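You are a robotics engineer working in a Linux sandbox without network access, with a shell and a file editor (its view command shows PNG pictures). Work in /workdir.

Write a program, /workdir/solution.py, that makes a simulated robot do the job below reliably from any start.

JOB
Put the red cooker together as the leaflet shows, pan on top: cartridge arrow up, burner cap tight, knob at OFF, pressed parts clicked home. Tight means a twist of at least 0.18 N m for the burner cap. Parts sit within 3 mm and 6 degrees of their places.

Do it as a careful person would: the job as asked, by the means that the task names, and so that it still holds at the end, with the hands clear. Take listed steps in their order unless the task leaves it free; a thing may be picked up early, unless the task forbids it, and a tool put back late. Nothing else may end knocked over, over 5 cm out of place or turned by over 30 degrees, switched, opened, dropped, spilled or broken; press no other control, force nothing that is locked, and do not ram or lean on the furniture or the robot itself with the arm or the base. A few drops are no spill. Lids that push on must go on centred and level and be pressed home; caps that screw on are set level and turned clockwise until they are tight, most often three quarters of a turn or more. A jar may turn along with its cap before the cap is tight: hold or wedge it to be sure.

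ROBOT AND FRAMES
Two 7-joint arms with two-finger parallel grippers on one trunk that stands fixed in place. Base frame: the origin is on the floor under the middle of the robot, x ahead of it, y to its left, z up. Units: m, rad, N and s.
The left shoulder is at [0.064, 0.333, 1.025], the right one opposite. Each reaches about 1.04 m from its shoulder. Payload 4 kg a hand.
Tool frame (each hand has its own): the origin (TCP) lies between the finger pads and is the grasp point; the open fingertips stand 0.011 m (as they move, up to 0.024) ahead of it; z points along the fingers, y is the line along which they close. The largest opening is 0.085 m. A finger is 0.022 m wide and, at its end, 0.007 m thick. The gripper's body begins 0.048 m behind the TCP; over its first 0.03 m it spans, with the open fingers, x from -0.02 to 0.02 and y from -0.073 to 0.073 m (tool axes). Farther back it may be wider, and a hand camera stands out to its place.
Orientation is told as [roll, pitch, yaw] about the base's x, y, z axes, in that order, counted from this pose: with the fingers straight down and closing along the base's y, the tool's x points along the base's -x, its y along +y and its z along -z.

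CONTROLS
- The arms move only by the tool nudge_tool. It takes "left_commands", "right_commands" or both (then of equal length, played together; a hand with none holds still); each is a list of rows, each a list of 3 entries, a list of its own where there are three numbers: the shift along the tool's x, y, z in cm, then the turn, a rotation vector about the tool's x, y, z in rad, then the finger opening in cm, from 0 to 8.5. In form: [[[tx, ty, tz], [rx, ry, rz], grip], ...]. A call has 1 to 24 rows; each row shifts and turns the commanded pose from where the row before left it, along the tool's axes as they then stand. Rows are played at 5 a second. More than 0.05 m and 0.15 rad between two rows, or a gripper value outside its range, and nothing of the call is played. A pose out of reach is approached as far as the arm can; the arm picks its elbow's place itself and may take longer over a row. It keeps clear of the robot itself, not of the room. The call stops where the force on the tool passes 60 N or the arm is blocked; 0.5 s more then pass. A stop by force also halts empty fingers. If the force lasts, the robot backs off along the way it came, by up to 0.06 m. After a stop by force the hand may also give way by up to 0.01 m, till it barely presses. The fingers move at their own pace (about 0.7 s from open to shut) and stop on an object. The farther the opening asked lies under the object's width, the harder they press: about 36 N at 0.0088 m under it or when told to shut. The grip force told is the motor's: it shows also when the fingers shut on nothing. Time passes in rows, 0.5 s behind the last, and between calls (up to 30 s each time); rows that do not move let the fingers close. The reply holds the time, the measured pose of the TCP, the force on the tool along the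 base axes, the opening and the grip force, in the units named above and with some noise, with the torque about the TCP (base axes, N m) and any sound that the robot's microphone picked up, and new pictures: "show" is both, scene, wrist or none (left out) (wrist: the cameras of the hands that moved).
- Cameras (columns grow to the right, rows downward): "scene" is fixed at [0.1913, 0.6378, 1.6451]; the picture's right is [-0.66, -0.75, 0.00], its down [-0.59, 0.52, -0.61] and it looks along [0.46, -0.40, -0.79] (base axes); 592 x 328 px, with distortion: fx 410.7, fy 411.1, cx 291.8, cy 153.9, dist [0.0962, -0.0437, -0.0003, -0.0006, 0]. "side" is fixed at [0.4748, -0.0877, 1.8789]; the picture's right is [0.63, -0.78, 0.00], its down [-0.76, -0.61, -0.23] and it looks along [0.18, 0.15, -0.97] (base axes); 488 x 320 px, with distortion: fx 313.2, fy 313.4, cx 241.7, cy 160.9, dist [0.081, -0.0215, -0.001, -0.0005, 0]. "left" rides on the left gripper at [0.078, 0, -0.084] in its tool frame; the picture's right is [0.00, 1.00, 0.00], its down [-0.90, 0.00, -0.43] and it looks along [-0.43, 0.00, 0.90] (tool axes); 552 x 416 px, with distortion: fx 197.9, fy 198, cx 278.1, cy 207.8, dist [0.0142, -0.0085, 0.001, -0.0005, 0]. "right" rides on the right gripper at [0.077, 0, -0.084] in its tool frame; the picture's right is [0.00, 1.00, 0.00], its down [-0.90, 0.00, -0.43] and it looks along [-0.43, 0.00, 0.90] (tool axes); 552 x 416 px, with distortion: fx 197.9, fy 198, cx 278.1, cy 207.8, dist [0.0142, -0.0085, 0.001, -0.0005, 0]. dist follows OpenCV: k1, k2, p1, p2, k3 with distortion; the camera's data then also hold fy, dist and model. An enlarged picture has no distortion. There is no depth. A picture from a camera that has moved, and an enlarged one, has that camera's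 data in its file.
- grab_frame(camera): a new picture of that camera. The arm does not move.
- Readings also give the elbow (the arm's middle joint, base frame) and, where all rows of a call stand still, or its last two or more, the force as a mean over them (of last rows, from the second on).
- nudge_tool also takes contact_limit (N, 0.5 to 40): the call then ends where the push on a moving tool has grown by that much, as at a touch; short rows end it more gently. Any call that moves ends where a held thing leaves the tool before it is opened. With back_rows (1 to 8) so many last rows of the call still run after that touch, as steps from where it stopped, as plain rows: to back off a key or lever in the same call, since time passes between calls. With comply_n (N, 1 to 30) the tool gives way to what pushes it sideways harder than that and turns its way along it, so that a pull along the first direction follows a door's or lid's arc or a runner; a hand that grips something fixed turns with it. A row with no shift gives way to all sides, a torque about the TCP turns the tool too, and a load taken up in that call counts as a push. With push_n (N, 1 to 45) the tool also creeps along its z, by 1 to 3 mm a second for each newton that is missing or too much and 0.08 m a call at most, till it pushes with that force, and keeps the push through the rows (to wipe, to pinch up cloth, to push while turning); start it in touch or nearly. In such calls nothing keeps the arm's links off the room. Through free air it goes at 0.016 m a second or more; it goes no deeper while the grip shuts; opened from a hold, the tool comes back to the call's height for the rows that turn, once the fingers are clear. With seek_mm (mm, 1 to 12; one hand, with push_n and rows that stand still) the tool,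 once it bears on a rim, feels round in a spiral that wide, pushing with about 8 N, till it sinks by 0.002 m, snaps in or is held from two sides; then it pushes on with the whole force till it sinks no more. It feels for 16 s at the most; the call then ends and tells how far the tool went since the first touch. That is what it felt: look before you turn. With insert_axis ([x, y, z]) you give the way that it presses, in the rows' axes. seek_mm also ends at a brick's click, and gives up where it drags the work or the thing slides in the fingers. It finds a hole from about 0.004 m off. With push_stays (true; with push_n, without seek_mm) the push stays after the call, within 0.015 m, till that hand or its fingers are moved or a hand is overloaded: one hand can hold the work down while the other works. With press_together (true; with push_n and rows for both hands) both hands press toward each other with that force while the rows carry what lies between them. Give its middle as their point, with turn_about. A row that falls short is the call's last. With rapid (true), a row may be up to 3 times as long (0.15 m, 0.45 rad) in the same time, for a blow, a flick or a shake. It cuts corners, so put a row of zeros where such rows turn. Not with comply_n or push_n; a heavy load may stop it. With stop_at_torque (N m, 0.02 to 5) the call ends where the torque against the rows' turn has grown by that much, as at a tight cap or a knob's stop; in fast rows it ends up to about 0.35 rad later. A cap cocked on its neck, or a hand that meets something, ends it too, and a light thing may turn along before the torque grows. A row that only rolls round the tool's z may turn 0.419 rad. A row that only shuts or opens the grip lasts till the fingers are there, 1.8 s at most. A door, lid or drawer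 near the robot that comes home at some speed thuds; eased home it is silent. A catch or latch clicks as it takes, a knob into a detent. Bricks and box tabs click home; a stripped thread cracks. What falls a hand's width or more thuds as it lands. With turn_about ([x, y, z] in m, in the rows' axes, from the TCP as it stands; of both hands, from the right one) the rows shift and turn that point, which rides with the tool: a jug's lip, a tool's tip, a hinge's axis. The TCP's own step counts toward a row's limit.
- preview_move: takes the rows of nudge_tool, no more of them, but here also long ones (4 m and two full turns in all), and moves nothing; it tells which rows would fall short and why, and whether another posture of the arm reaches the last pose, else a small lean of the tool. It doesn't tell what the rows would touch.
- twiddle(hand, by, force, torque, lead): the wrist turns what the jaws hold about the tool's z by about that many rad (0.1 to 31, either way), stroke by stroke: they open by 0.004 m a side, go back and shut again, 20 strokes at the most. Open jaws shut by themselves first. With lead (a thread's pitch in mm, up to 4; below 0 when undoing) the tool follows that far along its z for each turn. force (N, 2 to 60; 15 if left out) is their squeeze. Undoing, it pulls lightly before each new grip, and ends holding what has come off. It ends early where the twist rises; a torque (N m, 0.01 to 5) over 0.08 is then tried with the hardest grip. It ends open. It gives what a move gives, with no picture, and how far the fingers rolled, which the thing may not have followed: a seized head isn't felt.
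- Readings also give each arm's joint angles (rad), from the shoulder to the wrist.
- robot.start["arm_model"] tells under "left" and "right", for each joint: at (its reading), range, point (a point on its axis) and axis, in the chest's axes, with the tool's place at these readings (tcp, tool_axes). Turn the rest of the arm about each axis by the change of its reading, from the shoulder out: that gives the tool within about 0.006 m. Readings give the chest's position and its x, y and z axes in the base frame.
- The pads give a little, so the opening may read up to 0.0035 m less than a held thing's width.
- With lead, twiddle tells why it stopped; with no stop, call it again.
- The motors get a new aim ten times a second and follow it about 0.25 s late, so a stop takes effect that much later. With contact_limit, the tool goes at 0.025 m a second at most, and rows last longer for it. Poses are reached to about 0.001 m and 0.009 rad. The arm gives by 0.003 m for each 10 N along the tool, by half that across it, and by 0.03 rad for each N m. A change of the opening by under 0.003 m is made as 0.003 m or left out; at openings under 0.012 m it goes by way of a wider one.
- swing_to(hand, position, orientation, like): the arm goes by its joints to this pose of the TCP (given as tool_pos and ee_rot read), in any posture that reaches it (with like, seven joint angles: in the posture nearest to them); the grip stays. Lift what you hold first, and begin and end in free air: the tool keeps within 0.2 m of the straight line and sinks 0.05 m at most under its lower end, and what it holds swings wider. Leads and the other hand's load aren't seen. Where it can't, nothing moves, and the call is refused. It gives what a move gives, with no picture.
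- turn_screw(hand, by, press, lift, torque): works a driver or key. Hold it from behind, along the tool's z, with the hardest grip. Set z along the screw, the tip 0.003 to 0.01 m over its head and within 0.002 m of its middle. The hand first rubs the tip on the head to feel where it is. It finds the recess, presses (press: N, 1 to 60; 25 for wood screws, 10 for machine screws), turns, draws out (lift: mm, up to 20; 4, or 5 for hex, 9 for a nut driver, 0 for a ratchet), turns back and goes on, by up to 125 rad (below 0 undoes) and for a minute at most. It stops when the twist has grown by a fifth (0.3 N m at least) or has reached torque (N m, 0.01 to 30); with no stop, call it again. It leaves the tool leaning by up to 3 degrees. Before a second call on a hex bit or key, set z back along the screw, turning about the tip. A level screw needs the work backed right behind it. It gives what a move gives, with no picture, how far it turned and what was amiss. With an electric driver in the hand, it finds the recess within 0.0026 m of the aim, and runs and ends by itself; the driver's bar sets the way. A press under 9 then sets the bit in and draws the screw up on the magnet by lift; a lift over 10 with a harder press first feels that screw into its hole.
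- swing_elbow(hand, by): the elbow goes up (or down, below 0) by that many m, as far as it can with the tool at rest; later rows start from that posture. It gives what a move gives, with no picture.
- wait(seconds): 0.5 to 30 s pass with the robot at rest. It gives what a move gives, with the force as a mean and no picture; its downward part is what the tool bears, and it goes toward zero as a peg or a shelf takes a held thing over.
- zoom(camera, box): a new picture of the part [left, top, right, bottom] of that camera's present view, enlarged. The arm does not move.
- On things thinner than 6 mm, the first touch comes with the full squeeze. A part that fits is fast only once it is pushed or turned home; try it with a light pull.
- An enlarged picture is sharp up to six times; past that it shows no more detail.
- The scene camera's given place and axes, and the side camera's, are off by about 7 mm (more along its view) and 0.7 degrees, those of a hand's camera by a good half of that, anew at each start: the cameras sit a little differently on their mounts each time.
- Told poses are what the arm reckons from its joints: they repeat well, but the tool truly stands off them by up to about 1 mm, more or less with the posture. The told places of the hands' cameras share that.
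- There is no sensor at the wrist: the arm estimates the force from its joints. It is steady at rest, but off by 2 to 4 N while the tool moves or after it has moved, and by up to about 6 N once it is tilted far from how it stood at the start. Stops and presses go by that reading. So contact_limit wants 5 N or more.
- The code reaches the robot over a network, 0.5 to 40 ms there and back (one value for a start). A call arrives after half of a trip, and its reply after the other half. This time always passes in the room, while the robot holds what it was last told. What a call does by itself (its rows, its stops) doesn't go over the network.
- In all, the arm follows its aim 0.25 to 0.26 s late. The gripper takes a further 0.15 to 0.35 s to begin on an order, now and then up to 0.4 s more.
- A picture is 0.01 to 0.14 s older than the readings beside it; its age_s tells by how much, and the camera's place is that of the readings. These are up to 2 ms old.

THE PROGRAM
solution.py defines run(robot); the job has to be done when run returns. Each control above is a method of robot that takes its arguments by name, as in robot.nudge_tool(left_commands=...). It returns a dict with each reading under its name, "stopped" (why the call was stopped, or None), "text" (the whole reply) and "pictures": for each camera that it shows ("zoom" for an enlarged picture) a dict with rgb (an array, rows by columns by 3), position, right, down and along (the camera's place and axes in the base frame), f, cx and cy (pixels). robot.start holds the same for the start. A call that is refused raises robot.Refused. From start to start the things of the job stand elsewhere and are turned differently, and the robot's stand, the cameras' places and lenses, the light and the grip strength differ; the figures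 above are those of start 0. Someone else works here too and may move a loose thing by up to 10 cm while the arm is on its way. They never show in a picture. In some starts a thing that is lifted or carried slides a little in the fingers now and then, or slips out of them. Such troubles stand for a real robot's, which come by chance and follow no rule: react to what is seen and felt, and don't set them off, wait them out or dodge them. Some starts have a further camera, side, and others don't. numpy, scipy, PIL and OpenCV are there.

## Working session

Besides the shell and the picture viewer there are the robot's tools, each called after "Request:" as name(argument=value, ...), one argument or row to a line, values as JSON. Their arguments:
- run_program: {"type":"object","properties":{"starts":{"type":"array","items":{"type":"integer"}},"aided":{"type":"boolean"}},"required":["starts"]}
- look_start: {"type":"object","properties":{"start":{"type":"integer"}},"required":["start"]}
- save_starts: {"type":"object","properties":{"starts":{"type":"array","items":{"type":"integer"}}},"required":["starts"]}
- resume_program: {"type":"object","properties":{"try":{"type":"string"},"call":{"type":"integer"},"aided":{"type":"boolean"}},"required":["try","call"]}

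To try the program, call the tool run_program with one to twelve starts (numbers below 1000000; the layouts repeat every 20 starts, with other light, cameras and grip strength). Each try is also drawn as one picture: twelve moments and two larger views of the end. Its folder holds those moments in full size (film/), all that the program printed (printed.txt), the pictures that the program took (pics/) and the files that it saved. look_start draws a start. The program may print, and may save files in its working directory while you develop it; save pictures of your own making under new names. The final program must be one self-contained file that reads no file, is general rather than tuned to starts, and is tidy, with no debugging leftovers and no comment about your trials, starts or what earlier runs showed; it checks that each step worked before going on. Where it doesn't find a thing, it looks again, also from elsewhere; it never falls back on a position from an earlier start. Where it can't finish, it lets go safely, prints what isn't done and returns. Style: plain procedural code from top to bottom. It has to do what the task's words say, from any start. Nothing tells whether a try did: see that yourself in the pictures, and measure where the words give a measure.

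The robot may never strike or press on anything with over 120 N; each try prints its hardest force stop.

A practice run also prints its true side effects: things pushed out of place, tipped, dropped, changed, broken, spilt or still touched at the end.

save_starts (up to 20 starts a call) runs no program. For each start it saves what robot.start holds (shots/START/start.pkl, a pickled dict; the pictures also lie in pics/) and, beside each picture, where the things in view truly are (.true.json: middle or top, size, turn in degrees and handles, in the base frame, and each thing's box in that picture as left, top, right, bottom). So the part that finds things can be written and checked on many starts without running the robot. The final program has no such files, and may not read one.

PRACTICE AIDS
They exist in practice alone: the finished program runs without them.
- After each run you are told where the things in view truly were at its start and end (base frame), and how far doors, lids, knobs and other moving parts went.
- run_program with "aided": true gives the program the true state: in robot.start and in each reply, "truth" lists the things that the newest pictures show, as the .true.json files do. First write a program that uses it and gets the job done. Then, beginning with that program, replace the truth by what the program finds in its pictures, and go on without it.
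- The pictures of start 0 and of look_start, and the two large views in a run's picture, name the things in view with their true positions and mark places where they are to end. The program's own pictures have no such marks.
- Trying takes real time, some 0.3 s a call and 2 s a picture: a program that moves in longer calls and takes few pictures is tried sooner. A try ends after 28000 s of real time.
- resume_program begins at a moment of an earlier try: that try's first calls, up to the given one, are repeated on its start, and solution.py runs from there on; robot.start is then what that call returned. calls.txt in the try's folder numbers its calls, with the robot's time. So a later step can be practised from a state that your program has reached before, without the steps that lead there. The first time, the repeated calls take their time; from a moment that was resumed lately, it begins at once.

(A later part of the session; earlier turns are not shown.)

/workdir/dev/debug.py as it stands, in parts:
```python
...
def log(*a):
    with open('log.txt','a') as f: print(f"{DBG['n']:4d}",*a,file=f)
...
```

Request:
resume_program(
  try="013_start11",
  call=101,
)

```text
start 11: the program ran to its end; ended at 192 s after 0 calls; force stops 0; side effects: none; picture: runs/015_start11/film.png
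truly, at the start (base frame, m): red cooker case middle [0.682, 0.073, 0.794], turned -89.0 degrees; burner drum middle [0.578, 0.556, 0.76], turned 89.0 degrees; square drip plate middle [0.716, 0.48, 0.759], turned -92.0 degrees; pan prong middle [0.81, 0.285, 0.777], turned -89.0 degrees; pan prong middle [0.765, 0.285, 0.777], turned -89.0 degrees; pan prong middle [0.72, 0.284, 0.777], turned -89.0 degrees; pan prong middle [0.675, 0.284, 0.777], turned -89.0 degrees; short orange cartridge middle [0.599, -0.186, 0.786], turned -179.0 degrees; cartridge hood middle [0.783, -0.168, 0.783], turned 84.0 degrees; little custard pan middle [0.655, -0.391, 0.801], turned -90.0 degrees; spark pin middle [0.519, 0.102, 0.758], turned 147.0 degrees; burner cap middle [0.569, 0.412, 0.76], turned -89.0 degrees; pointer knob middle [0.53, 0.276, 0.766], turned -43.0 degrees; lever grip middle [0.494, 0.209, 0.749], turned 20.0 degrees
truly, at the end (base frame, m): red cooker case middle [0.682, 0.073, 0.794], turned -89.0 degrees; burner drum middle [0.682, 0.128, 0.811], turned 60.0 degrees; square drip plate middle [0.716, 0.48, 0.759], turned -92.0 degrees; pan prong middle [0.81, 0.285, 0.777], turned -89.0 degrees; pan prong middle [0.765, 0.285, 0.777], turned -89.0 degrees; pan prong middle [0.72, 0.284, 0.777], turned -89.0 degrees; pan prong middle [0.675, 0.284, 0.777], turned -89.0 degrees; short orange cartridge middle [0.599, -0.186, 0.786], turned -179.0 degrees; cartridge hood middle [0.783, -0.168, 0.783], turned 84.0 degrees; little custard pan middle [0.655, -0.391, 0.801], turned -90.0 degrees; spark pin middle [0.645, 0.127, 0.812], turned -123.0 degrees; burner cap middle [0.569, 0.412, 0.76], turned -89.0 degrees; pointer knob middle [0.53, 0.276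, 0.766], turned -43.0 degrees; lever grip middle [0.494, 0.209, 0.749], turned 20.0 degrees; cooker board middle [0.682, 0.078, 0.763], turned -89.0 degrees; cooker leaflet middle [1.024, 0.07, 0.873], turned -102.0 degrees
Traceback (most recent call last):
  File "solution.py", line 1688, in run
    try: _run(Counted(robot))
         ~~~~^^^^^^^^^^^^^^^^
  File "solution.py", line 1595, in run
    begin(robot)
    ~~~~~^^^^^^^
  File "solution.py", line 231, in begin
    picture = robot.start["pictures"][hand]
              ~~~~~~~~~~~~~~~~~~~~~~~^^^^^^
KeyError: 'left'

[]
```

```bash
cd /workdir; cat > dev/lg <<'E'
#!/bin/bash
# lg run_start [from] [to]
d=$(ls -d /workdir/runs/${1/_/_start}); awk -v a=${2:-0} -v b=${3:-99999} '$1+0>=a && $1+0<=b || $1+0==0' $d/log.txt | grep -v "contact_limit': 8} F.*| $" | sed "s/nudge_tool //; s/'contact_limit': /cl/; s/stopped in row/row/; s/  */ /g" | cut -c1-${W:-210}
E
chmod +x dev/lg; dev/lg 015_11
```

```text
 0 Traceback (most recent call last):
 File "solution.py", line 1688, in run
 try: _run(Counted(robot))
 ~~~~^^^^^^^^^^^^^^^^
 File "solution.py", line 1595, in run
 begin(robot)
 ~~~~~^^^^^^^
 File "solution.py", line 231, in begin
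 picture = robot.start["pictures"][hand]
 ~~~~~~~~~~~~~~~~~~~~~~~^^^^^^
KeyError: 'left'

 0 END real 141
```

```bash
cd /workdir && ls -la . src dev runs | head -100 && wc -l src/*.py && cat dev/debug.py dev/build.py
```

```text
.:
total 124
drwxr-xr-x  9 agent agent  4096 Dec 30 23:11 .
drwxr-xr-x 22 root  root   4096 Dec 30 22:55 ..
drwxr-xr-x  2 agent agent  4096 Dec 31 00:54 dev
drwxr-xr-x  2 agent agent  4096 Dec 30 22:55 pics
drwxr-xr-x 22 agent agent  4096 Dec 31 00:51 runs
drwxr-xr-x 22 agent agent  4096 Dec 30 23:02 shots
-rw-r--r--  1 agent agent 84318 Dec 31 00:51 solution.py
drwxr-xr-x  2 agent agent  4096 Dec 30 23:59 src
drwxr-xr-x  3 agent agent  4096 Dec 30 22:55 start0
drwxr-xr-x  2 agent agent  4096 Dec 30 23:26 v

dev:
total 176
drwxr-xr-x 2 agent agent  4096 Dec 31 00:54 .
drwxr-xr-x 9 agent agent  4096 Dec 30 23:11 ..
-rw-r--r-- 1 agent agent 30178 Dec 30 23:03 all.txt
-rw-r--r-- 1 agent agent  2506 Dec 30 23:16 ba.py
-rw-r--r-- 1 agent agent  1825 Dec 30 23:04 base.py
-rw-r--r-- 1 agent agent   371 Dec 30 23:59 build.py
-rw-r--r-- 1 agent agent 23852 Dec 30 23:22 cal007.pkl
-rw-r--r-- 1 agent agent   604 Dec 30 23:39 cal_1.pkl
-rw-r--r-- 1 agent agent   604 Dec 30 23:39 cal_2.pkl
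-rw-r--r-- 1 agent agent   604 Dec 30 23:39 cal_6.pkl
-rw-r--r-- 1 agent agent   604 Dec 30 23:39 cal_9.pkl
-rw-r--r-- 1 agent agent  2772 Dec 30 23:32 collect.py
-rw-r--r-- 1 agent agent  5880 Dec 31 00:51 debug.py
-rw-r--r-- 1 agent agent   535 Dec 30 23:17 ds.py
-rw-r--r-- 1 agent agent   385 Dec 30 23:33 ds2.py
-rwxr-xr-x 1 agent agent   297 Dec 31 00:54 lg
-rw-r--r-- 1 agent agent   460 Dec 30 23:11 lib.py
-rw-r--r-- 1 agent agent  1215 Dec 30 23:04 mm.py
-rw-r--r-- 1 agent agent  1277 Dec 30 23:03 mont.py
-rw-r--r-- 1 agent agent   278 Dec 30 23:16 mount_left_read.pkl
-rw-r--r-- 1 agent agent   278 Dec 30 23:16 mount_left_told.pkl
-rw-r--r-- 1 agent agent   278 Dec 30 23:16 mount_right_read.pkl
-rw-r--r-- 1 agent agent   278 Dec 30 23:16 mount_right_told.pkl
-rw-r--r-- 1 agent agent   602 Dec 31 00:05 pics.py
-rw-r--r-- 1 agent agent  3853 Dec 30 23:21 refine.py
-rw-r--r-- 1 agent agent  1004 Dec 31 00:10 rv.py
-rw-r--r-- 1 agent agent  1021 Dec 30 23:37 t1.py
-rw-r--r-- 1 agent agent  2330 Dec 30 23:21 t2.py
-rw-r--r-- 1 agent agent  2196 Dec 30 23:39 t3.py
-rw-r--r-- 1 agent agent  3195 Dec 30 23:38 viz.py
-rw-r--r-- 1 agent agent  2667 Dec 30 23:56 world.py

runs:
total 88
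drwxr-xr-x 22 agent agent 4096 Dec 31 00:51 .
drwxr-xr-x  9 agent agent 4096 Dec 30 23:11 ..
drwxr-xr-x  3 agent agent 4096 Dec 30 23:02 002_start1
drwxr-xr-x  4 agent agent 4096 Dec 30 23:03 003_start0
drwxr-xr-x  4 agent agent 4096 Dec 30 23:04 004_start0
drwxr-xr-x  4 agent agent 4096 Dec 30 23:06 005_start0
drwxr-xr-x  4 agent agent 4096 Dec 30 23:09 006_start3
drwxr-xr-x  4 agent agent 4096 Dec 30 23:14 007_start3
drwxr-xr-x  4 agent agent 4096 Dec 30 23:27 008_start3
drwxr-xr-x  4 agent agent 4096 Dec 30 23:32 009_start1
drwxr-xr-x  4 agent agent 4096 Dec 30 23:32 009_start2
drwxr-xr-x  4 agent agent 4096 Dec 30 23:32 009_start6
drwxr-xr-x  4 agent agent 4096 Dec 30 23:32 009_start9
drwxr-xr-x  3 agent agent 4096 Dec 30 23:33 010_start1
drwxr-xr-x  6 agent agent 4096 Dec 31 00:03 011_start11
drwxr-xr-x  6 agent agent 4096 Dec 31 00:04 011_start16
drwxr-xr-x  6 agent agent 4096 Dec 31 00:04 011_start3
drwxr-xr-x  3 agent agent 4096 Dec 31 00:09 012_start3
drwxr-xr-x  6 agent agent 4096 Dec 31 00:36 013_start11
drwxr-xr-x  6 agent agent 4096 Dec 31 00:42 013_start16
drwxr-xr-x  4 agent agent 4096 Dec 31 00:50 014_start11
drwxr-xr-x  4 agent agent 4096 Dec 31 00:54 015_start11

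src:
total 108
drwxr-xr-x 2 agent agent  4096 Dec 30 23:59 .
drwxr-xr-x 9 agent agent  4096 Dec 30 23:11 ..
-rw-r--r-- 1 agent agent  1815 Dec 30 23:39 a_geom.py
-rw-r--r-- 1 agent agent  5787 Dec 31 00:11 b_arm.py
-rw-r--r-- 1 agent agent  2941 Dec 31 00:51 c_cam.py
-rw-r--r-- 1 agent agent  5962 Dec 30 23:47 d_shape.py
-rw-r--r-- 1 agent agent  7911 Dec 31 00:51 e_parts.py
-rw-r--r-- 1 agent agent 13586 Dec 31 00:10 f_fit.py
-rw-r--r-- 1 agent agent  2694 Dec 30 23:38 g_cal.py
-rw-r--r-- 1 agent agent  6572 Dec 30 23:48 h_find.py
-rw-r--r-- 1 agent agent  4836 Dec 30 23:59 i_travel.py
-rw-r--r-- 1 agent agent 11935 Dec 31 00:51 j_plan.py
-rw-r--r-- 1 agent agent  4862 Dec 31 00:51 k_locate.py
-rw-r--r-- 1 agent agent  8001 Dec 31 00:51 l_handle.py
-rw-r--r-- 1 agent agent  1450 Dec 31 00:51 y_run.py
   78 src/a_geom.py
  138 src/b_arm.py
   67 src/c_cam.py
  126 src/d_shape.py
   99 src/e_parts.py
  254 src/f_fit.py
   55 src/g_cal.py
  135 src/h_find.py
   93 src/i_travel.py
  196 src/j_plan.py
  115 src/k_locate.py
  197 src/l_handle.py
   46 src/y_run.py
 1599 total

# ======== dev harness (not part of the final program)
import warnings; warnings.filterwarnings('ignore')
import pickle, time, os, glob as _g, traceback
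exec(open('/workdir/dev/viz.py').read())
np.set_printoptions(precision=1,suppress=True,linewidth=200)
DBG={'n':0,'pic':0,'t0':time.time(),'depth':0}
def log(*a):
    with open('log.txt','a') as f: print(f"{DBG['n']:4d}",*a,file=f)
def note(*a): log('  NOTE',*[round(x*1e3,1) if isinstance(x,float) else x for x in a])
def pc(P): return ' '.join(f'{x:.1f}' for x in ps(P))
def rel(P): return pc(inverse(S['where']['case'])@P)
def pic(name,views,items,others=()):
    DBG['pic']+=1; os.makedirs('dbg',exist_ok=True)
    ims=[over(v,items,f"{DBG['n']} {name}",others) for v in views]
    cv2.imwrite(f"dbg/{DBG['pic']:03d}_{name.split()[0]}.jpg",np.hstack(ims),[1,88]); return DBG['pic']
class Counted:
    def __init__(s,r): s.r=r; s.start=r.start; s.Refused=r.Refused
    def __getattr__(s,name):
        def f(**k):
            out=getattr(s.r,name)(**k); DBG['n']+=1
            with open('replies.txt','a') as g: print('#####',DBG['n'],name,{a:(b if 'commands' not in a else len(b)) for a,b in k.items()},'\n',out['text'],file=g)
            if name not in('zoom','grab_frame'):
                h=S['hand']; o={a:b for a,b in k.items() if 'commands' not in a and a!='insert_axis'}
                txt=[l for l in out['text'].split('\n') if not l.startswith(('t:','left','right','chest'))]
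                if (o and name=='nudge_tool') or out['stopped'] or any(w in out['text'] for w in('sound','reach','click','heard')):
                    log('   ',name,o if name=='nudge_tool' else '','F',np.array(out[h+'_contact_force']),'w %.1f'%(out[h+'_width']*1e3),'|',' '.join(txt).replace('the force on the tool changed by as much as was asked; the commanded pose now lies on the row\'s line, as far along as the tool got','TOUCH').replace(f'({h} hand)','')[:300])
            return out
        return f
def wrapped(name,after):
    f=globals()[name]
    def g(*a,**k):
        t=time.time(); r=f(*a,**k); after(r,time.time()-t,*a,**k); return r
    globals()[name]=g
_look=look
def look(h,p):
    v=_look(h,p); v['call']=DBG['n']; DBG['last']=(DBG.get('last',[])+[v])[-3:]
    os.makedirs('views',exist_ok=True)
    with open(f"views/{DBG['n']:04d}.pkl",'wb') as f: pickle.dump({**v,'rgb':cv2.imencode('.jpg',v['rgb'],[1,97])[1],'S':{k:S[k] for k in S if k not in('robot','read')}},f)
    return v
_fit=fit
def fit(*a,**k):
    r=_fit(*a,**k); DBG['fits']=(DBG.get('fits',[])+[r[1]])[-6:]; return r
def fits(n): return ' '.join(f'{x:.2f}' for x in DBG.get('fits',[])[-n:])
wrapped('spot_in',lambda r,dt,th,*a,**k: log('spot',th,r[0] is not None and pc(r[0]),round(r[1],2),f'{dt:.0f}s'))
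wrapped('best_pose',lambda r,dt,th,views,*a,**k: log('best',th,r[0] is not None and pc(r[0])+' |case '+rel(r[0]),fits(1+len(other_ways(th,STILL))),f'{dt:.0f}s','pic',r[0] is not None and pic(th,views,[(shape_of(th),r[0])],others_than(th))))
wrapped('tune_mount',lambda r,dt,h,*a: log('mount',h,pc(S['mount'][h]@inverse(S['told_mount'][h])),'case',pc(r)))
wrapped('plan',lambda r,dt,th: log('PLAN',th,r and (r['hand'],'seat' if r['seats'] else 'rest '+pc(r['goal']),'cost %.1f'%r['cost'],'tilt %.0f'%(angle_between(r['grip']['pose'][:3,2],-EZ)/DEG),'w %.0f/%.0f/%.0f'%(r['grip']['width']*1e3,r['wide']*1e3,r['release']*1e3),'lean %.0f'%(angle_between(r['pick'][:3,2],-EZ)/DEG)),f'{dt:.0f}s'))
_check=check_hold
def check_hold(th):
    b=S['held'][th].copy(); n=DBG['n']; r=_check(th); a=S['held'][th]; m=shape_of(th)['middle']
    log('  hold',th,r,'w %.1f'%(opening(S['hand'])*1e3),'shift',(carry(a,m)-carry(b,m))*1e3,'turn',turn_vector(a@inverse(b))/DEG,fits(5),'pic',DBG['n']>n and pic('hold',DBG['last'][-1:],[(shape_of(th),pose_in_hand(th))])); return r
_recheck=recheck_case
def recheck_case(th,*a):
    b=S['where']['case'].copy(); r=_recheck(th,*a)
    log('  case',r,'moved',pc(inverse(b)@S['where']['case']),fits(2),'pic',pic('case',DBG['last'][-2:],[('case',S['where']['case'])]+loads(),others_than('case')+loads())); return r
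wrapped('take_hold',lambda r,dt,th,*a: log('  took',th,r,'w %.1f'%(opening(S['hand'])*1e3),'t=%.0f'%S['read']['t']))
wrapped('note_loss',lambda r,dt,th: log('  LOST',th))
wrapped('find_case',lambda r,dt: log('  FIND CASE',r,pc(S['where']['case'])))
wrapped('screw_on',lambda r,dt,*a: log('  screwed',r,rel(tool_pose(S['hand']))))
wrapped('travel',lambda r,dt,h,g: r or log('  TRAVEL FAILED',h,pc(g)))
wrapped('is_home',lambda r,dt,th: log('  home?',th,r,np.array(misfit(th))*[1e3,1e3,1/DEG]) if misfit(th)[0]<0.03 else None)
def checkpoint(name):
    pickle.dump({k:v for k,v in S.items() if k not in('robot','read')},open(f"state_{DBG['n']}.pkl",'wb'))
    log('=====',name,'call',DBG['n'],'t=%.0f real %.0f'%(S['read']['t'],time.time()-DBG['t0']))
_assemble=assemble
def assemble(th):
    if th in S['seated']: return True
    if th==CONF.get('stop'): raise SystemExit
    if th in CONF.get('skip',()): return True
    if th in CONF.get('once',()): CONF['left']=1
    r=_assemble(th); CONF.pop('left',0); checkpoint(f'{th} {r}'); DBG.setdefault('res',[]).append(th+('' if r else ' FAILED'))
    return r or CONF.get('go_on',False)
_plan=plan
def plan(th):
    if CONF.get('left')==0: return None
    r=_plan(th)
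    if r and r['seats'] and 'left' in CONF: CONF['left']-=1
    return r
_stock=take_stock
def take_stock():
    if 'state' in CONF:
        st=pickle.load(open(CONF['state'],'rb')); S.update(st); DBG['n']=int(CONF['state'].split('_')[-1][:-4]); return True
    r=_stock(); checkpoint('stock'); return r
_run=run
def run(robot):
    try: _run(Counted(robot))
    except SystemExit: pass
    except Exception: log(traceback.format_exc()); print(traceback.format_exc()[-400:])
    log('END real %.0f'%(time.time()-DBG['t0']))
    if CONF: print([r for r in DBG.get('res',[]) if 'FAIL' in r])
import glob,sys
# build.py            -> final ; build.py "dict(stop='drum')" -> with harness
s=''.join(open(f).read() for f in sorted(glob.glob('/workdir/src/[a-y]_*.py')))
if len(sys.argv)>1: s+='\nCONF='+sys.argv[1]+'\n'+open('/workdir/dev/debug.py').read()
open('/workdir/solution.py','w').write(s); compile(s,'solution.py','exec'); print(len(s.split('\n')),'lines')
```

```bash
cd /workdir && cat src/a_geom.py src/b_arm.py src/c_cam.py
```

```text
"""Put the small gas cooker together as its leaflet shows."""
import functools
import itertools

import cv2
import numpy as np
from scipy.spatial import ConvexHull, cKDTree
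from scipy.spatial.transform import Rotation

MM = 0.001
DEG = np.pi / 180
EX, EY, EZ = np.eye(3)
STILL = np.eye(4)
HANDS = ("left", "right")
FINGERS_DOWN = np.diag([-1.0, 1.0, -1.0])


# ---------------------------------------------------------------- poses

def unit(v):
    v = np.asarray(v, float)
    return v / (np.linalg.norm(v, axis=-1, keepdims=True) + 1e-12)


def wrap(angle):
    return (angle + np.pi) % (2 * np.pi) - np.pi


def turn(vector):
    return Rotation.from_rotvec(np.asarray(vector, float)).as_matrix()


def turn_vector(matrix):
    return Rotation.from_matrix(matrix[:3, :3]).as_rotvec()


def frame(position=(0, 0, 0), axes=None):
    pose = np.eye(4)
    pose[:3, 3] = position
    if axes is not None:
        pose[:3, :3] = axes
    return pose


def spin(angle):
    return frame(axes=turn(EZ * angle))


def inverse(pose):
    return frame(-pose[:3, :3].T @ pose[:3, 3], pose[:3, :3].T)


def carry(pose, points):
    return np.asarray(points) @ pose[:3, :3].T + pose[:3, 3]


def shifted(pose, shift):
    return frame(pose[:3, 3] + shift, pose[:3, :3])


def swing(a, b):
    """The shortest rotation that takes direction a to direction b."""
    axis = np.cross(a, b)
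    if np.linalg.norm(axis) < 1e-9:
        return np.eye(3) if np.dot(a, b) > 0 else turn(np.pi * unit(np.cross(a, [0.6, 0.8, 0.1])))
    return turn(unit(axis) * np.arctan2(np.linalg.norm(axis), np.dot(a, b)))


def angle_between(a, b):
    return np.arctan2(np.linalg.norm(np.cross(a, b)), np.dot(a, b))


def heading(angle):
    return np.array([np.cos(angle), np.sin(angle), 0.0])


def bearing(v):
    return np.arctan2(v[1], v[0])


# ---------------------------------------------------------------- arms

S = {}
UPPER_ARM, FOREARM, WRIST_TO_TCP = 0.4208, 0.3143, 0.3095


def call(name, **arguments):
    reply = getattr(S["robot"], name)(**arguments)
    S["read"].update({key: value for key, value in reply.items() if key != "pictures"})
    S["clicks"] += "click" in reply["text"] or "snap" in reply["text"]
    return reply


def tool_pose(hand):
    read = S["read"]
    axes = Rotation.from_euler("xyz", read[hand + "_ee_rot"]).as_matrix() @ FINGERS_DOWN
    return frame(read[hand + "_tool_pos"], axes)


def opening(hand):
    return S["read"][hand + "_width"]


def force(hand):
    return np.array(S["read"][hand + "_contact_force"])


def shoulder(hand):
    return np.array(S["robot"].start["arm_model"][hand]["point"][1]) + S["read"]["chest position"]


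def reach_margin(hand, poses):
    """Above zero where the arm, elbow up, can hold a tool pose; 1 is ample."""
    along = poses[..., :3, 2]
    line = poses[..., :3, 3] - WRIST_TO_TCP * along - shoulder(hand)
    stretch, way = np.linalg.norm(line, axis=-1), unit(line)
    cosine = (UPPER_ARM ** 2 + stretch ** 2 - FOREARM ** 2) / (2 * UPPER_ARM * stretch)
    lift = np.arccos(np.clip(cosine, -1, 1))[..., None]
    elbow = UPPER_ARM * (np.cos(lift) * way + np.sin(lift) * unit(EZ - way[..., 2:] * way))
    x, y, z = np.moveaxis(np.einsum("...i,...ij->...j", unit(line - elbow), poses[..., :3, :3]), -1, 0)
    bend, roll = np.arctan2(np.hypot(x, y), z), np.arctan2(y, x)
    return np.min([(0.734 - stretch) / 0.04, (stretch - 0.3) / 0.05, (1.98 - bend) / 0.25,
                   (bend - 0.4) / 0.3, (2.75 - abs(roll)) / 0.5], axis=0).clip(max=1)


def joints_for(hand, pose):
    """Joint angles for a tool pose, with the elbow up."""
    model = S["robot"].start["arm_model"][hand]
    target = shifted(pose, -np.array(S["read"]["chest position"]))
    axes = np.array(model["axis"])
    angles = np.array([0, 0.5, 0, 1.3, 0, 1.3, 0.0])
    angles[0] = axes[0][2] * bearing(pose[:3, 3] - shoulder(hand))
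    for _ in range(60):
        chain, lines = np.eye(4), []
        for point, axis, change in zip(model["point"], axes, angles - model["at"]):
            lines.append((carry(chain, point), chain[:3, :3] @ axis))
            chain = chain @ frame(point, turn(axis * change)) @ frame(-np.array(point))
        tool = chain @ frame(model["tcp"], np.array(model["tool_axes"]).T)
        error = np.r_[target[:3, 3] - tool[:3, 3], 0.3 * turn_vector(target @ inverse(tool))]
        slope = np.array([np.r_[np.cross(a, tool[:3, 3] - p), 0.3 * a] for p, a in lines]).T
        slope[:, 2] = 0
        step = slope.T @ np.linalg.solve(slope @ slope.T + 1e-3 * np.eye(6), error)
        angles += np.clip(step, -0.3, 0.3)
    return wrap(angles)


def swing_arm(hand, pose):
    orientation = Rotation.from_matrix(pose[:3, :3] @ FINGERS_DOWN).as_euler("xyz")
    call("swing_to", hand=hand, position=pose[:3, 3].tolist(), orientation=orientation.tolist(),
         like=joints_for(hand, pose).tolist())


def lean_and_twist(hand, pose):
    """The tool's lean from straight down, and its twist counted round the wrist's free range."""
    lean = swing(-EZ, pose[:3, 2])
    middle = bearing(pose[:3, 3] - WRIST_TO_TCP * pose[:3, 2] - shoulder(hand))
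    return turn_vector(lean), middle + wrap(bearing(lean.T @ pose[:3, 0]) - middle)


def tool_axes(lean, twist):
    """Axes of a tool whose camera side points to `twist` before it is leant."""
    return turn(lean) @ turn(EZ * (twist + np.pi)) @ FINGERS_DOWN


def path_between(hand, a, b, step=0.04, twist_step=0.13):
    (lean_a, twist_a), (lean_b, twist_b) = lean_and_twist(hand, a), lean_and_twist(hand, b)
    count = int(np.ceil(max(np.linalg.norm(b[:3, 3] - a[:3, 3]) / step, 1e-6,
                            (np.linalg.norm(lean_b - lean_a) + abs(twist_b - twist_a)) / twist_step)))
    return [frame(a[:3, 3] + t * (b[:3, 3] - a[:3, 3]),
                  tool_axes(lean_a + t * (lean_b - lean_a), twist_a + t * (twist_b - twist_a)))
            for t in np.arange(1, count + 1) / count]


def within_reach(hand, pose):
    """The pose, leant about the TCP as far as it takes for the arm to stretch to it."""
    for _ in range(40):
        line = pose[:3, 3] - WRIST_TO_TCP * pose[:3, 2] - shoulder(hand)
        if np.linalg.norm(line) < 0.731:
            break
        pose = frame(pose[:3, 3], turn(unit(np.cross(pose[:3, 2], line)) * DEG) @ pose[:3, :3])
    return pose


def play(hand, steps, **options):
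    """Play steps, each a pose in the axes of the one before. True if the arm went through all of them."""
    rows = [[(100 * step[:3, 3]).tolist(), turn_vector(step).tolist(), 100 * S["grip"][hand]] for step in steps]
    for first in range(0, len(rows), 24):
        reply = call("nudge_tool", **{hand + "_commands": rows[first:first + 24]}, **options)
        if reply["stopped"] or "out of reach" in reply["text"]:
            return False
    return True


def follow(hand, poses, rest=1, **options):
    poses = [tool_pose(hand), *poses]
    return play(hand, [inverse(a) @ b for a, b in zip(poses, poses[1:])] + [STILL] * rest, **options)


def move(hand, goal, step=0.04, **options):
    return follow(hand, path_between(hand, tool_pose(hand), goal, step), **options)


def settle(hand, goal, step=0.01):
    """Move to a pose close by, and take up what the arm falls short of it."""
    for _ in range(3):
        if not move(hand, goal, step):
            return False
        miss = inverse(goal) @ tool_pose(hand)
        if np.linalg.norm(miss[:3, 3]) < 0.4 * MM and np.linalg.norm(turn_vector(miss)) < 0.5 * DEG:
            break
    return True


def set_grip(hand, width):
    S["grip"][hand] = float(np.clip(width, 0, 0.085))
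    play(hand, [STILL])


# ---------------------------------------------------------------- hand cameras

def told_camera(picture):
    axes = np.array([picture["right"], picture["down"], picture["along"]]).T
    return frame(picture["position"], Rotation.from_matrix(axes).as_matrix())


def begin(robot):
    S.clear()
    S.update(robot=robot, read=dict(robot.start), grip={}, told_mount={}, mount={}, lens={}, cast={},
             where={}, seated={}, fast={}, held={}, hand="right", clicks=0)
    for hand in HANDS:
        picture = robot.start["pictures"][hand]
        S["grip"][hand], S["cast"][hand] = 0.085, (0, 0)
        S["told_mount"][hand] = inverse(tool_pose(hand)) @ told_camera(picture)
        S["mount"][hand] = S["told_mount"][hand].copy()
        S["lens"][hand] = {key: picture[key] for key in ("f", "cx", "cy")}
        S["lens"][hand]["size"] = np.array(picture["rgb"].shape[1::-1])


def camera_pose(view):
    return view["tool"] @ S["mount"][view["hand"]]


def project(view, points):
    local = carry(inverse(camera_pose(view)), points)
    return view["f"] * local[..., :2] / np.maximum(local[..., 2:], 1e-3) + view["centre"]


def rays(view, pixels):
    flat = (np.asarray(pixels, float) - view["centre"]) / view["f"]
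    return unit(np.concatenate([flat, np.ones_like(flat[..., :1])], -1)) @ camera_pose(view)[:3, :3].T


def on_level(view, pixels, height):
    eye, way = camera_pose(view)[:3, 3], rays(view, pixels)
    return eye + way * (height - eye[2]) / np.minimum(way[..., 2:], -1e-3)


def look(hand, points):
    """An enlarged picture that just holds the points."""
    lens = S["lens"][hand]
    local = carry(inverse(tool_pose(hand) @ S["mount"][hand]), np.reshape(points, (-1, 3)))
    pixels = lens["f"] * local[:, :2] / np.maximum(local[:, 2:], 0.01) + [lens["cx"], lens["cy"]]
    low, high = np.clip(pixels.min(0), 0, lens["size"]), np.clip(pixels.max(0), 0, lens["size"])
    half = lens["size"] / 2 * np.clip(((high - low) / lens["size"]).max(), 1 / 6, 0.9)
    middle = np.clip((low + high) / 2, half, lens["size"] - half)
    box = [int(round(value)) for value in (*(middle - half), *(middle + half))]
    picture = S["robot"].zoom(camera=hand, box=box)["pictures"]["zoom"]
    return {"hand": hand, "rgb": picture["rgb"], "f": picture["f"],
            "centre": np.array([picture["cx"], picture["cy"]]), "opening": opening(hand),
            "tool": tool_pose(hand)}


def ball(centre, radius):
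    return np.asarray(centre) + radius * np.vstack([np.eye(3), -np.eye(3)])


def looking_pose(hand, target, distance, slant, azimuth, twist):
    """Tool pose whose camera sees the target from `azimuth`, `slant` off the vertical."""
    mount = S["mount"][hand]
    sight = -(np.cos(slant) * EZ + np.sin(slant) * heading(azimuth))
    axes = tool_axes(np.zeros(3), twist)
    axes = swing(axes @ mount[:3, 2], sight) @ axes
    return frame(np.asarray(target) - distance * sight - axes @ mount[:3, 3], axes)
```

```bash
cd /workdir && cat src/l_handle.py src/y_run.py src/k_locate.py
```

```text
# ---------------------------------------------------------------- taking and putting

def loads():
    return [(shape_of(thing), tool_pose(S["hand"]) @ held) for thing, held in S["held"].items()]


def pose_in_hand(thing):
    return tool_pose(S["hand"]) @ S["held"][thing]


def tool_for(thing, goal, rise=0):
    return shifted(goal @ inverse(S["held"][thing]), EZ * rise)


def check_hold(thing):
    """See how the part lies between the fingers, for it may have slid. False if it is gone."""
    hand, shape, pose = S["hand"], shape_of(thing), pose_in_hand(thing)
    if opening(hand) < S["width"] - 5 * MM:
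        return False
    view, tool = look(hand, ball(carry(pose, shape["middle"]), shape["radius"] + 8 * MM)), tool_pose(hand)
    view["opening"], axes = max(view["opening"] - 1.5 * MM, 0), tool[:3, :3]
    tips = carry(tool, EZ * (finger_tip(S["width"]) - 6 * MM))
    poses = [nudged(pose, np.r_[0, 0, 0, 0, angle * DEG, 0], tips, axes) for angle in range(-24, 25, 6)]
    shifts = grid(np.arange(-12, 13, 2), [0], np.arange(-6, 15, 2)) * MM @ axes.T
    scores = scan(view, shape, poses, shifts, 1.5 * MM) - 4 * np.linalg.norm(shifts, axis=1)
    seeds = [pose] + [shifted(poses[k], shifts[scores[k].argmax()]) for k in np.argsort(-scores.max(1))[:3]]
    stayed = fit(shape, pose, [view], (0.7, 0.3, 0.7, 0.5, 1, 1), (), (3, 2, 1.5, 1.5), axes)
    slid = [fit(shape, seed, [view], (2, 0.5, 2, 1.5, 5, 3), (), (4, 2.5, 1.5, 1.5), axes, pose) for seed in seeds]
    pose, score = max([stayed] + [(found, merit - 0.06) for found, merit in slid], key=lambda found: found[1])
    if score > 0.3:
        S["held"][thing] = inverse(tool) @ pose
    return score > 0.3 or opening(hand) > max(S["width"] - 2 * MM, 2 * MM)


def lower(hand, depth, newtons, step=2 * MM):
    """Go straight down until the push has grown that much. True at a touch."""
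    return not move(hand, shifted(tool_pose(hand), -depth * EZ), step, contact_limit=newtons)


def let_go(thing, width):
    hand = S["hand"]
    S["where"][thing] = pose_in_hand(thing)
    S["held"].clear()
    set_grip(hand, width)
    move(hand, within_reach(hand, backed(tool_pose(hand), 0.045)), 0.015)


def note_loss(thing):
    """The part has left the fingers: it is to be looked for under the place where that was noticed."""
    pose = pose_in_hand(thing)
    S["held"].clear()
    points = carry(pose, shape_of(thing)["corners"])
    S["where"][thing] = shifted(pose, EZ * (support(points, thing) - points[:, 2]).max())
    set_grip(S["hand"], 0.06)


def take_hold(thing, way, views):
    """Close the fingers on a part as planned. False if it is no longer there."""
    hand, shape, width = way["hand"], shape_of(thing), way["grip"]["width"]
    if not travel(hand, within_reach(hand, backed(way["pick"], 0.045))):
        return False
    set_grip(hand, way["wide"])
    view = look(hand, ball(middle_of(thing), shape["radius"] + 8 * MM))
    pose, _ = fit(shape, S["where"][thing], views + [view], (2, 2, 2, 3, 3, 3), others_than(thing), (3, 1.5, 1.5))
    if likeness(shape, [pose], [view], others_than(thing)) < 0.25:
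        return False
    tips = carry(way["pick"], EZ * finger_tip(width))
    pick = shifted(way["pick"], carry(pose @ inverse(S["where"][thing]), tips) - tips)
    settle(hand, backed(pick, 0.012))
    move(hand, pick, 0.004, contact_limit=8)
    set_grip(hand, max(width - 12 * MM, 0))
    short = (inverse(tool_pose(hand)) @ pick)[:3, 3] * [1, 0, 1]
    S["held"][thing], S["width"] = frame(short) @ inverse(way["grip"]["pose"]), width
    S["taken from"] = pose_in_hand(thing)
    del S["where"][thing]
    if abs(opening(hand) - width) > 4.5 * MM:
        let_go(thing, way["wide"])
    return thing in S["held"]


def lift(thing, way):
    """Raise the part a little. False if it is fast or does not come along."""
    hand = way["hand"]
    free = move(hand, within_reach(hand, shifted(tool_pose(hand), 0.03 * EZ)), 0.005, contact_limit=14)
    if not check_hold(thing):
        note_loss(thing)
    elif not free:
        put_back(thing, way)
    return thing in S["held"]


def squared(thing, goal):
    """The goal, turned about its axis to suit the hold if the part is round."""
    if kind_of(thing) not in ROUND:
        return goal
    pose = pose_in_hand(thing)
    return frame(goal[:3, 3], swing(pose[:3, 2], goal[:3, 2]) @ pose[:3, :3])


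def carry_over(thing, goal, rise):
    """Bring the held part over a goal. False if the arm did not get there or the part is lost."""
    hand = S["hand"]
    arrived = travel(hand, within_reach(hand, tool_for(thing, goal, rise)))
    if not check_hold(thing):
        note_loss(thing)
    return arrived and thing in S["held"]


def put_down(thing, goal, release):
    """Set the held part down on something level."""
    if carry_over(thing, goal, 0.025):
        settle(S["hand"], tool_for(thing, squared(thing, goal), 6 * MM))
    if thing in S["held"]:
        lower(S["hand"], 0.25, 5, 2 * MM)
        let_go(thing, release)


def put_back(thing, way):
    if np.linalg.norm(pose_in_hand(thing)[:2, 3] - S["taken from"][:2, 3]) > 5 * MM:
        return put_down(thing, S["taken from"], way["wide"])
    lower(S["hand"], 0.06, 5)
    let_go(thing, way["wide"])


# ---------------------------------------------------------------- seating

PRESSED = ("pin", "prong", "lever", "knob")
STROKE, THREAD_PITCH, CAP_TORQUE = 90 * DEG, 1.2, 0.3


def recheck_case(thing):
    """Fit the case anew, last of all round the part's seat. False if it is not where it was."""
    hand, spot_on_it = S["hand"], carry(seat_of(thing), shape_of(thing)["middle"] * [1, 1, 0])
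    views = [look(hand, ball(spot_on_it, radius)) for radius in (0.13, 0.05)]
    case, score = level_fit(S["where"]["case"], views, 0.3)
    if score > 0.3:
        place_case(case)
    return score > 0.3


def feel_for_hole(hand):
    down = tool_pose(hand)[:3, :3].T @ -EZ
    play(hand, [STILL] * 4, push_n=10, seek_mm=4, insert_axis=down.tolist())
    lower(hand, 0.05, 5)


def press_home(hand):
    """Press ever harder until the part clicks."""
    clicks = S["clicks"]
    for newtons in (20, 32, 40):
        lower(hand, 0.045, newtons, 3 * MM)
        if S["clicks"] > clicks:
            break


def screw_on(hand):
    """Turn the cap in strokes that keep the fingers off the spark pin. True once it is tight."""
    axes = tool_pose(hand)[:3, :3]
    for _ in range(30):
        reply = call("twiddle", hand=hand, by=STROKE, force=15, torque=CAP_TORQUE, lead=THREAD_PITCH)
        S["grip"][hand] = opening(hand)
        if "stopped" in reply["text"]:
            return "torque asked" in reply["text"]
        move(hand, frame(np.r_[seat_of("cap")[:2, 3], tool_pose(hand)[2, 3]], axes))
    return False


def height_over(thing, goal):
    return pose_in_hand(thing)[2, 3] - goal[2, 3]


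def put_on_seat(thing, way):
    hand, rise, clicks = way["hand"], SEATS[thing][1] * MM, S["clicks"]
    offset = inverse(S["where"]["case"]) @ way["goal"]
    if thing == "cap":
        offset = SEATS[thing][0] @ spin(STROKE / 2 - bearing(way["grip"]["pose"][:3, 0]))
    ready = carry_over(thing, S["where"]["case"] @ offset, rise + 0.015)
    if ready and not recheck_case(thing):
        ready = find_case() and carry_over(thing, S["where"]["case"] @ offset, rise + 0.015) and recheck_case(thing)
    if not ready:
        return thing in S["held"] and put_back(thing, way)
    goal = squared(thing, S["where"]["case"] @ offset)
    settle(hand, tool_for(thing, goal, rise + 4 * MM))
    lower(hand, rise + 0.012, 6, 3 * MM)
    note("touch", thing, height_over(thing, goal))
    if height_over(thing, goal) > rise - 1.5 * MM:
        feel_for_hole(hand)
        note("sought", thing, height_over(thing, goal))
    if kind_of(thing) in PRESSED:
        press_home(hand)
        note("pressed", thing, height_over(thing, goal))
        S["fast"][thing] = S["clicks"] > clicks
    if thing == "cap":
        S["fast"][thing] = screw_on(hand)
    let_go(thing, way["release"])


# ---------------------------------------------------------------- the job

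def misfit(thing):
    """How far a part is from its seat: sideways and up (m), and turned (rad)."""
    pose, middle = S["where"][thing], shape_of(thing)["middle"]
    goals = alike(thing, seat_of(thing))
    turned_by = min(np.linalg.norm(turn_vector(inverse(goal) @ pose)) for goal in goals)
    if kind_of(thing) in ROUND:
        turned_by = angle_between(pose[:3, 2], EZ)
    shift = carry(pose, middle) - carry(goals[0], middle)
    return np.linalg.norm(shift[:2]), shift[2], turned_by


def is_home(thing):
    sideways, up, turned_by = misfit(thing)
    return sideways < 2.5 * MM and abs(up) < 3.5 * MM and turned_by < 5 * DEG


def assemble(thing):
    for _ in range(5):
        set_grip(S["hand"], 0.085)
        views = locate(thing)
        if not views:
            return False
        if is_home(thing):
            S["seated"][thing] = inverse(S["where"]["case"]) @ S["where"][thing]
            return True
        way = plan(thing)
        if way is None:
            return False
        if take_hold(thing, way, views) and lift(thing, way):
            if way["seats"]:
                put_on_seat(thing, way)
            else:
                put_down(thing, way["goal"], way["release"])
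    return False


def run(robot):
    begin(robot)
    if take_stock():
        for thing in SEATS:
            if not assemble(thing):
                break


# ---------------------------------------------------------------- keeping track of things

WORK_AREA = np.array([0.69, 0.1, 0.75])
BELIEVED = 0.42


def place_case(pose):
    S["where"].update({"case": pose, **{name: pose @ offset for name, offset in S["seated"].items()}})


def nearest_hand(point):
    return min(HANDS, key=lambda hand: np.linalg.norm(point - shoulder(hand)) - 0.06 * (hand == S["hand"]))


def overview(hand, y, slant):
    """One wide picture and four closer ones of a stretch of the table."""
    middle = np.array([WORK_AREA[0], y, WORK_AREA[2]])
    travel(hand, looking_pose(hand, middle - 0.09 * EX, 0.41, slant, 0, 0))
    corners = grid((-0.13, 0.13), (-0.14, 0.14), [0])
    return look(hand, ball(middle, 0.3)), [look(hand, middle + tile + corners) for tile in grid((-0.115, 0.11), (-0.12, 0.12), [0])]


def survey(offset=0.0, slant=10 * DEG):
    views = [overview(hand, WORK_AREA[1] + y + offset, slant) for hand, y in (("right", -0.38), ("left", 0), ("left", 0.38))]
    return [wide for wide, _ in views], [tile for _, tiles in views for tile in tiles]


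def spot(thing, wides, tiles, on_top=False):
    """Note where the survey's pictures show a thing."""
    views = wides if shape_of(thing)["radius"] > 0.06 else tiles
    pose, score = spot_in(thing, views, S["where"]["board"][:3, 3], (0.235, 0.62), on_top)
    S["where"].pop(thing, None)
    if score > 0.3:
        S["where"][thing] = pose
    return score > 0.3


def level_fit(pose, views, height_slack):
    """Fit the case, which stands level."""
    pose = frame(pose[:3, 3]) @ spin(bearing(pose[:3, 0]))
    return fit(MODELS["case"], pose, views, (6, 6, height_slack, 0.02, 0.02, 2), others_than("case") + loads(), (8, 4, 2, 1.5))


def take_stock():
    """Find the case, true up both cameras on it and on the finger pads, then find the board and the parts."""
    S["where"]["board"] = frame(WORK_AREA)
    for hand in HANDS:
        swing_arm(hand, parking_pose(hand))
    pads = {hand: pad_views(hand) for hand in HANDS}
    for hand in HANDS:
        mount_from_pads(hand, pads[hand])
    for offset in (0, 0.1, -0.1):
        wides, tiles = survey(offset)
        for hand in HANDS:
            note_cast(hand, [view for view in wides if view["hand"] == hand])
        if spot("case", wides, tiles):
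            break
    else:
        return False
    for hand in ("left", "right"):
        views = close_views(hand, "case", S["where"]["case"], 0.15, 3)
        seeds = [shifted(S["where"]["case"], EZ * rise * MM) for rise in (-8, 0, 8)]
        case, _ = max((level_fit(seed, views, 5) for seed in seeds), key=lambda found: found[1])
        place_case(tune_mount(hand, pads[hand], views, case))
    S["where"]["board"] = S["where"]["fixtures"] = board_pose(wides, S["where"]["case"])[0]
    for name, (x, y) in zip(PRONGS, RACK):
        S["where"][name] = S["where"]["board"] @ seat(x, y, 0, -90)
    for thing in ("plate", "hood", "cartridge", "pan", "drum", "cap", "knob", "lever", "pin"):
        spot(thing, wides, tiles)
    return True


def look_at(thing):
    """Fit a part to two pictures from close by; returns them, or None if it is not there."""
    pose, middle = S["where"][thing], middle_of(thing)
    views = close_views(nearest_hand(middle), thing, pose, shape_of(thing)["radius"] + 0.02)
    pose, score = best_pose(thing, views, np.r_[middle[:2], ground(middle)], 0.03, [pose]) if views else (None, 0)
    if score < BELIEVED:
        return None
    S["where"][thing] = pose
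    return views


def search_near(thing):
    """Look for a part round the place where it last was."""
    middle = middle_of(thing)
    centre = np.r_[middle[:2], ground(middle)]
    views = close_views(nearest_hand(middle), thing, shifted(S["where"][thing], centre - middle), 0.15)
    pose, score = spot_in(thing, views, centre, (0.14, 0.14), True)
    if score > 0.3:
        S["where"][thing] = pose
    return score > 0.3


def locate(thing):
    """Find a part: where it last was, near there, or anywhere. Returns the close pictures of it."""
    views = thing in S["where"] and (look_at(thing) or search_near(thing) and look_at(thing))
    for offset, slant in ((0.06, 20 * DEG), (-0.08, 0)):
        views = views or spot(thing, *survey(offset, slant), True) and look_at(thing)
    return views


def find_case():
    """Find the case again after it has been moved."""
    hand, middle = S["hand"], S["where"]["case"][:3, 3]
    views = close_views(hand, "case", S["where"]["case"], 0.26)
    seated = {name: S["where"].pop(name) for name in S["seated"]}
    pose, score = spot_in("case", views, middle, (0.15, 0.15))
    S["where"].update(seated)
    if score > 0.2:
        place_case(frame(np.r_[pose[:2, 3], middle[2]]) @ spin(bearing(pose[:3, 0])))
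        place_case(level_fit(S["where"]["case"], views, 0.5)[0])
    return score > 0.2
```

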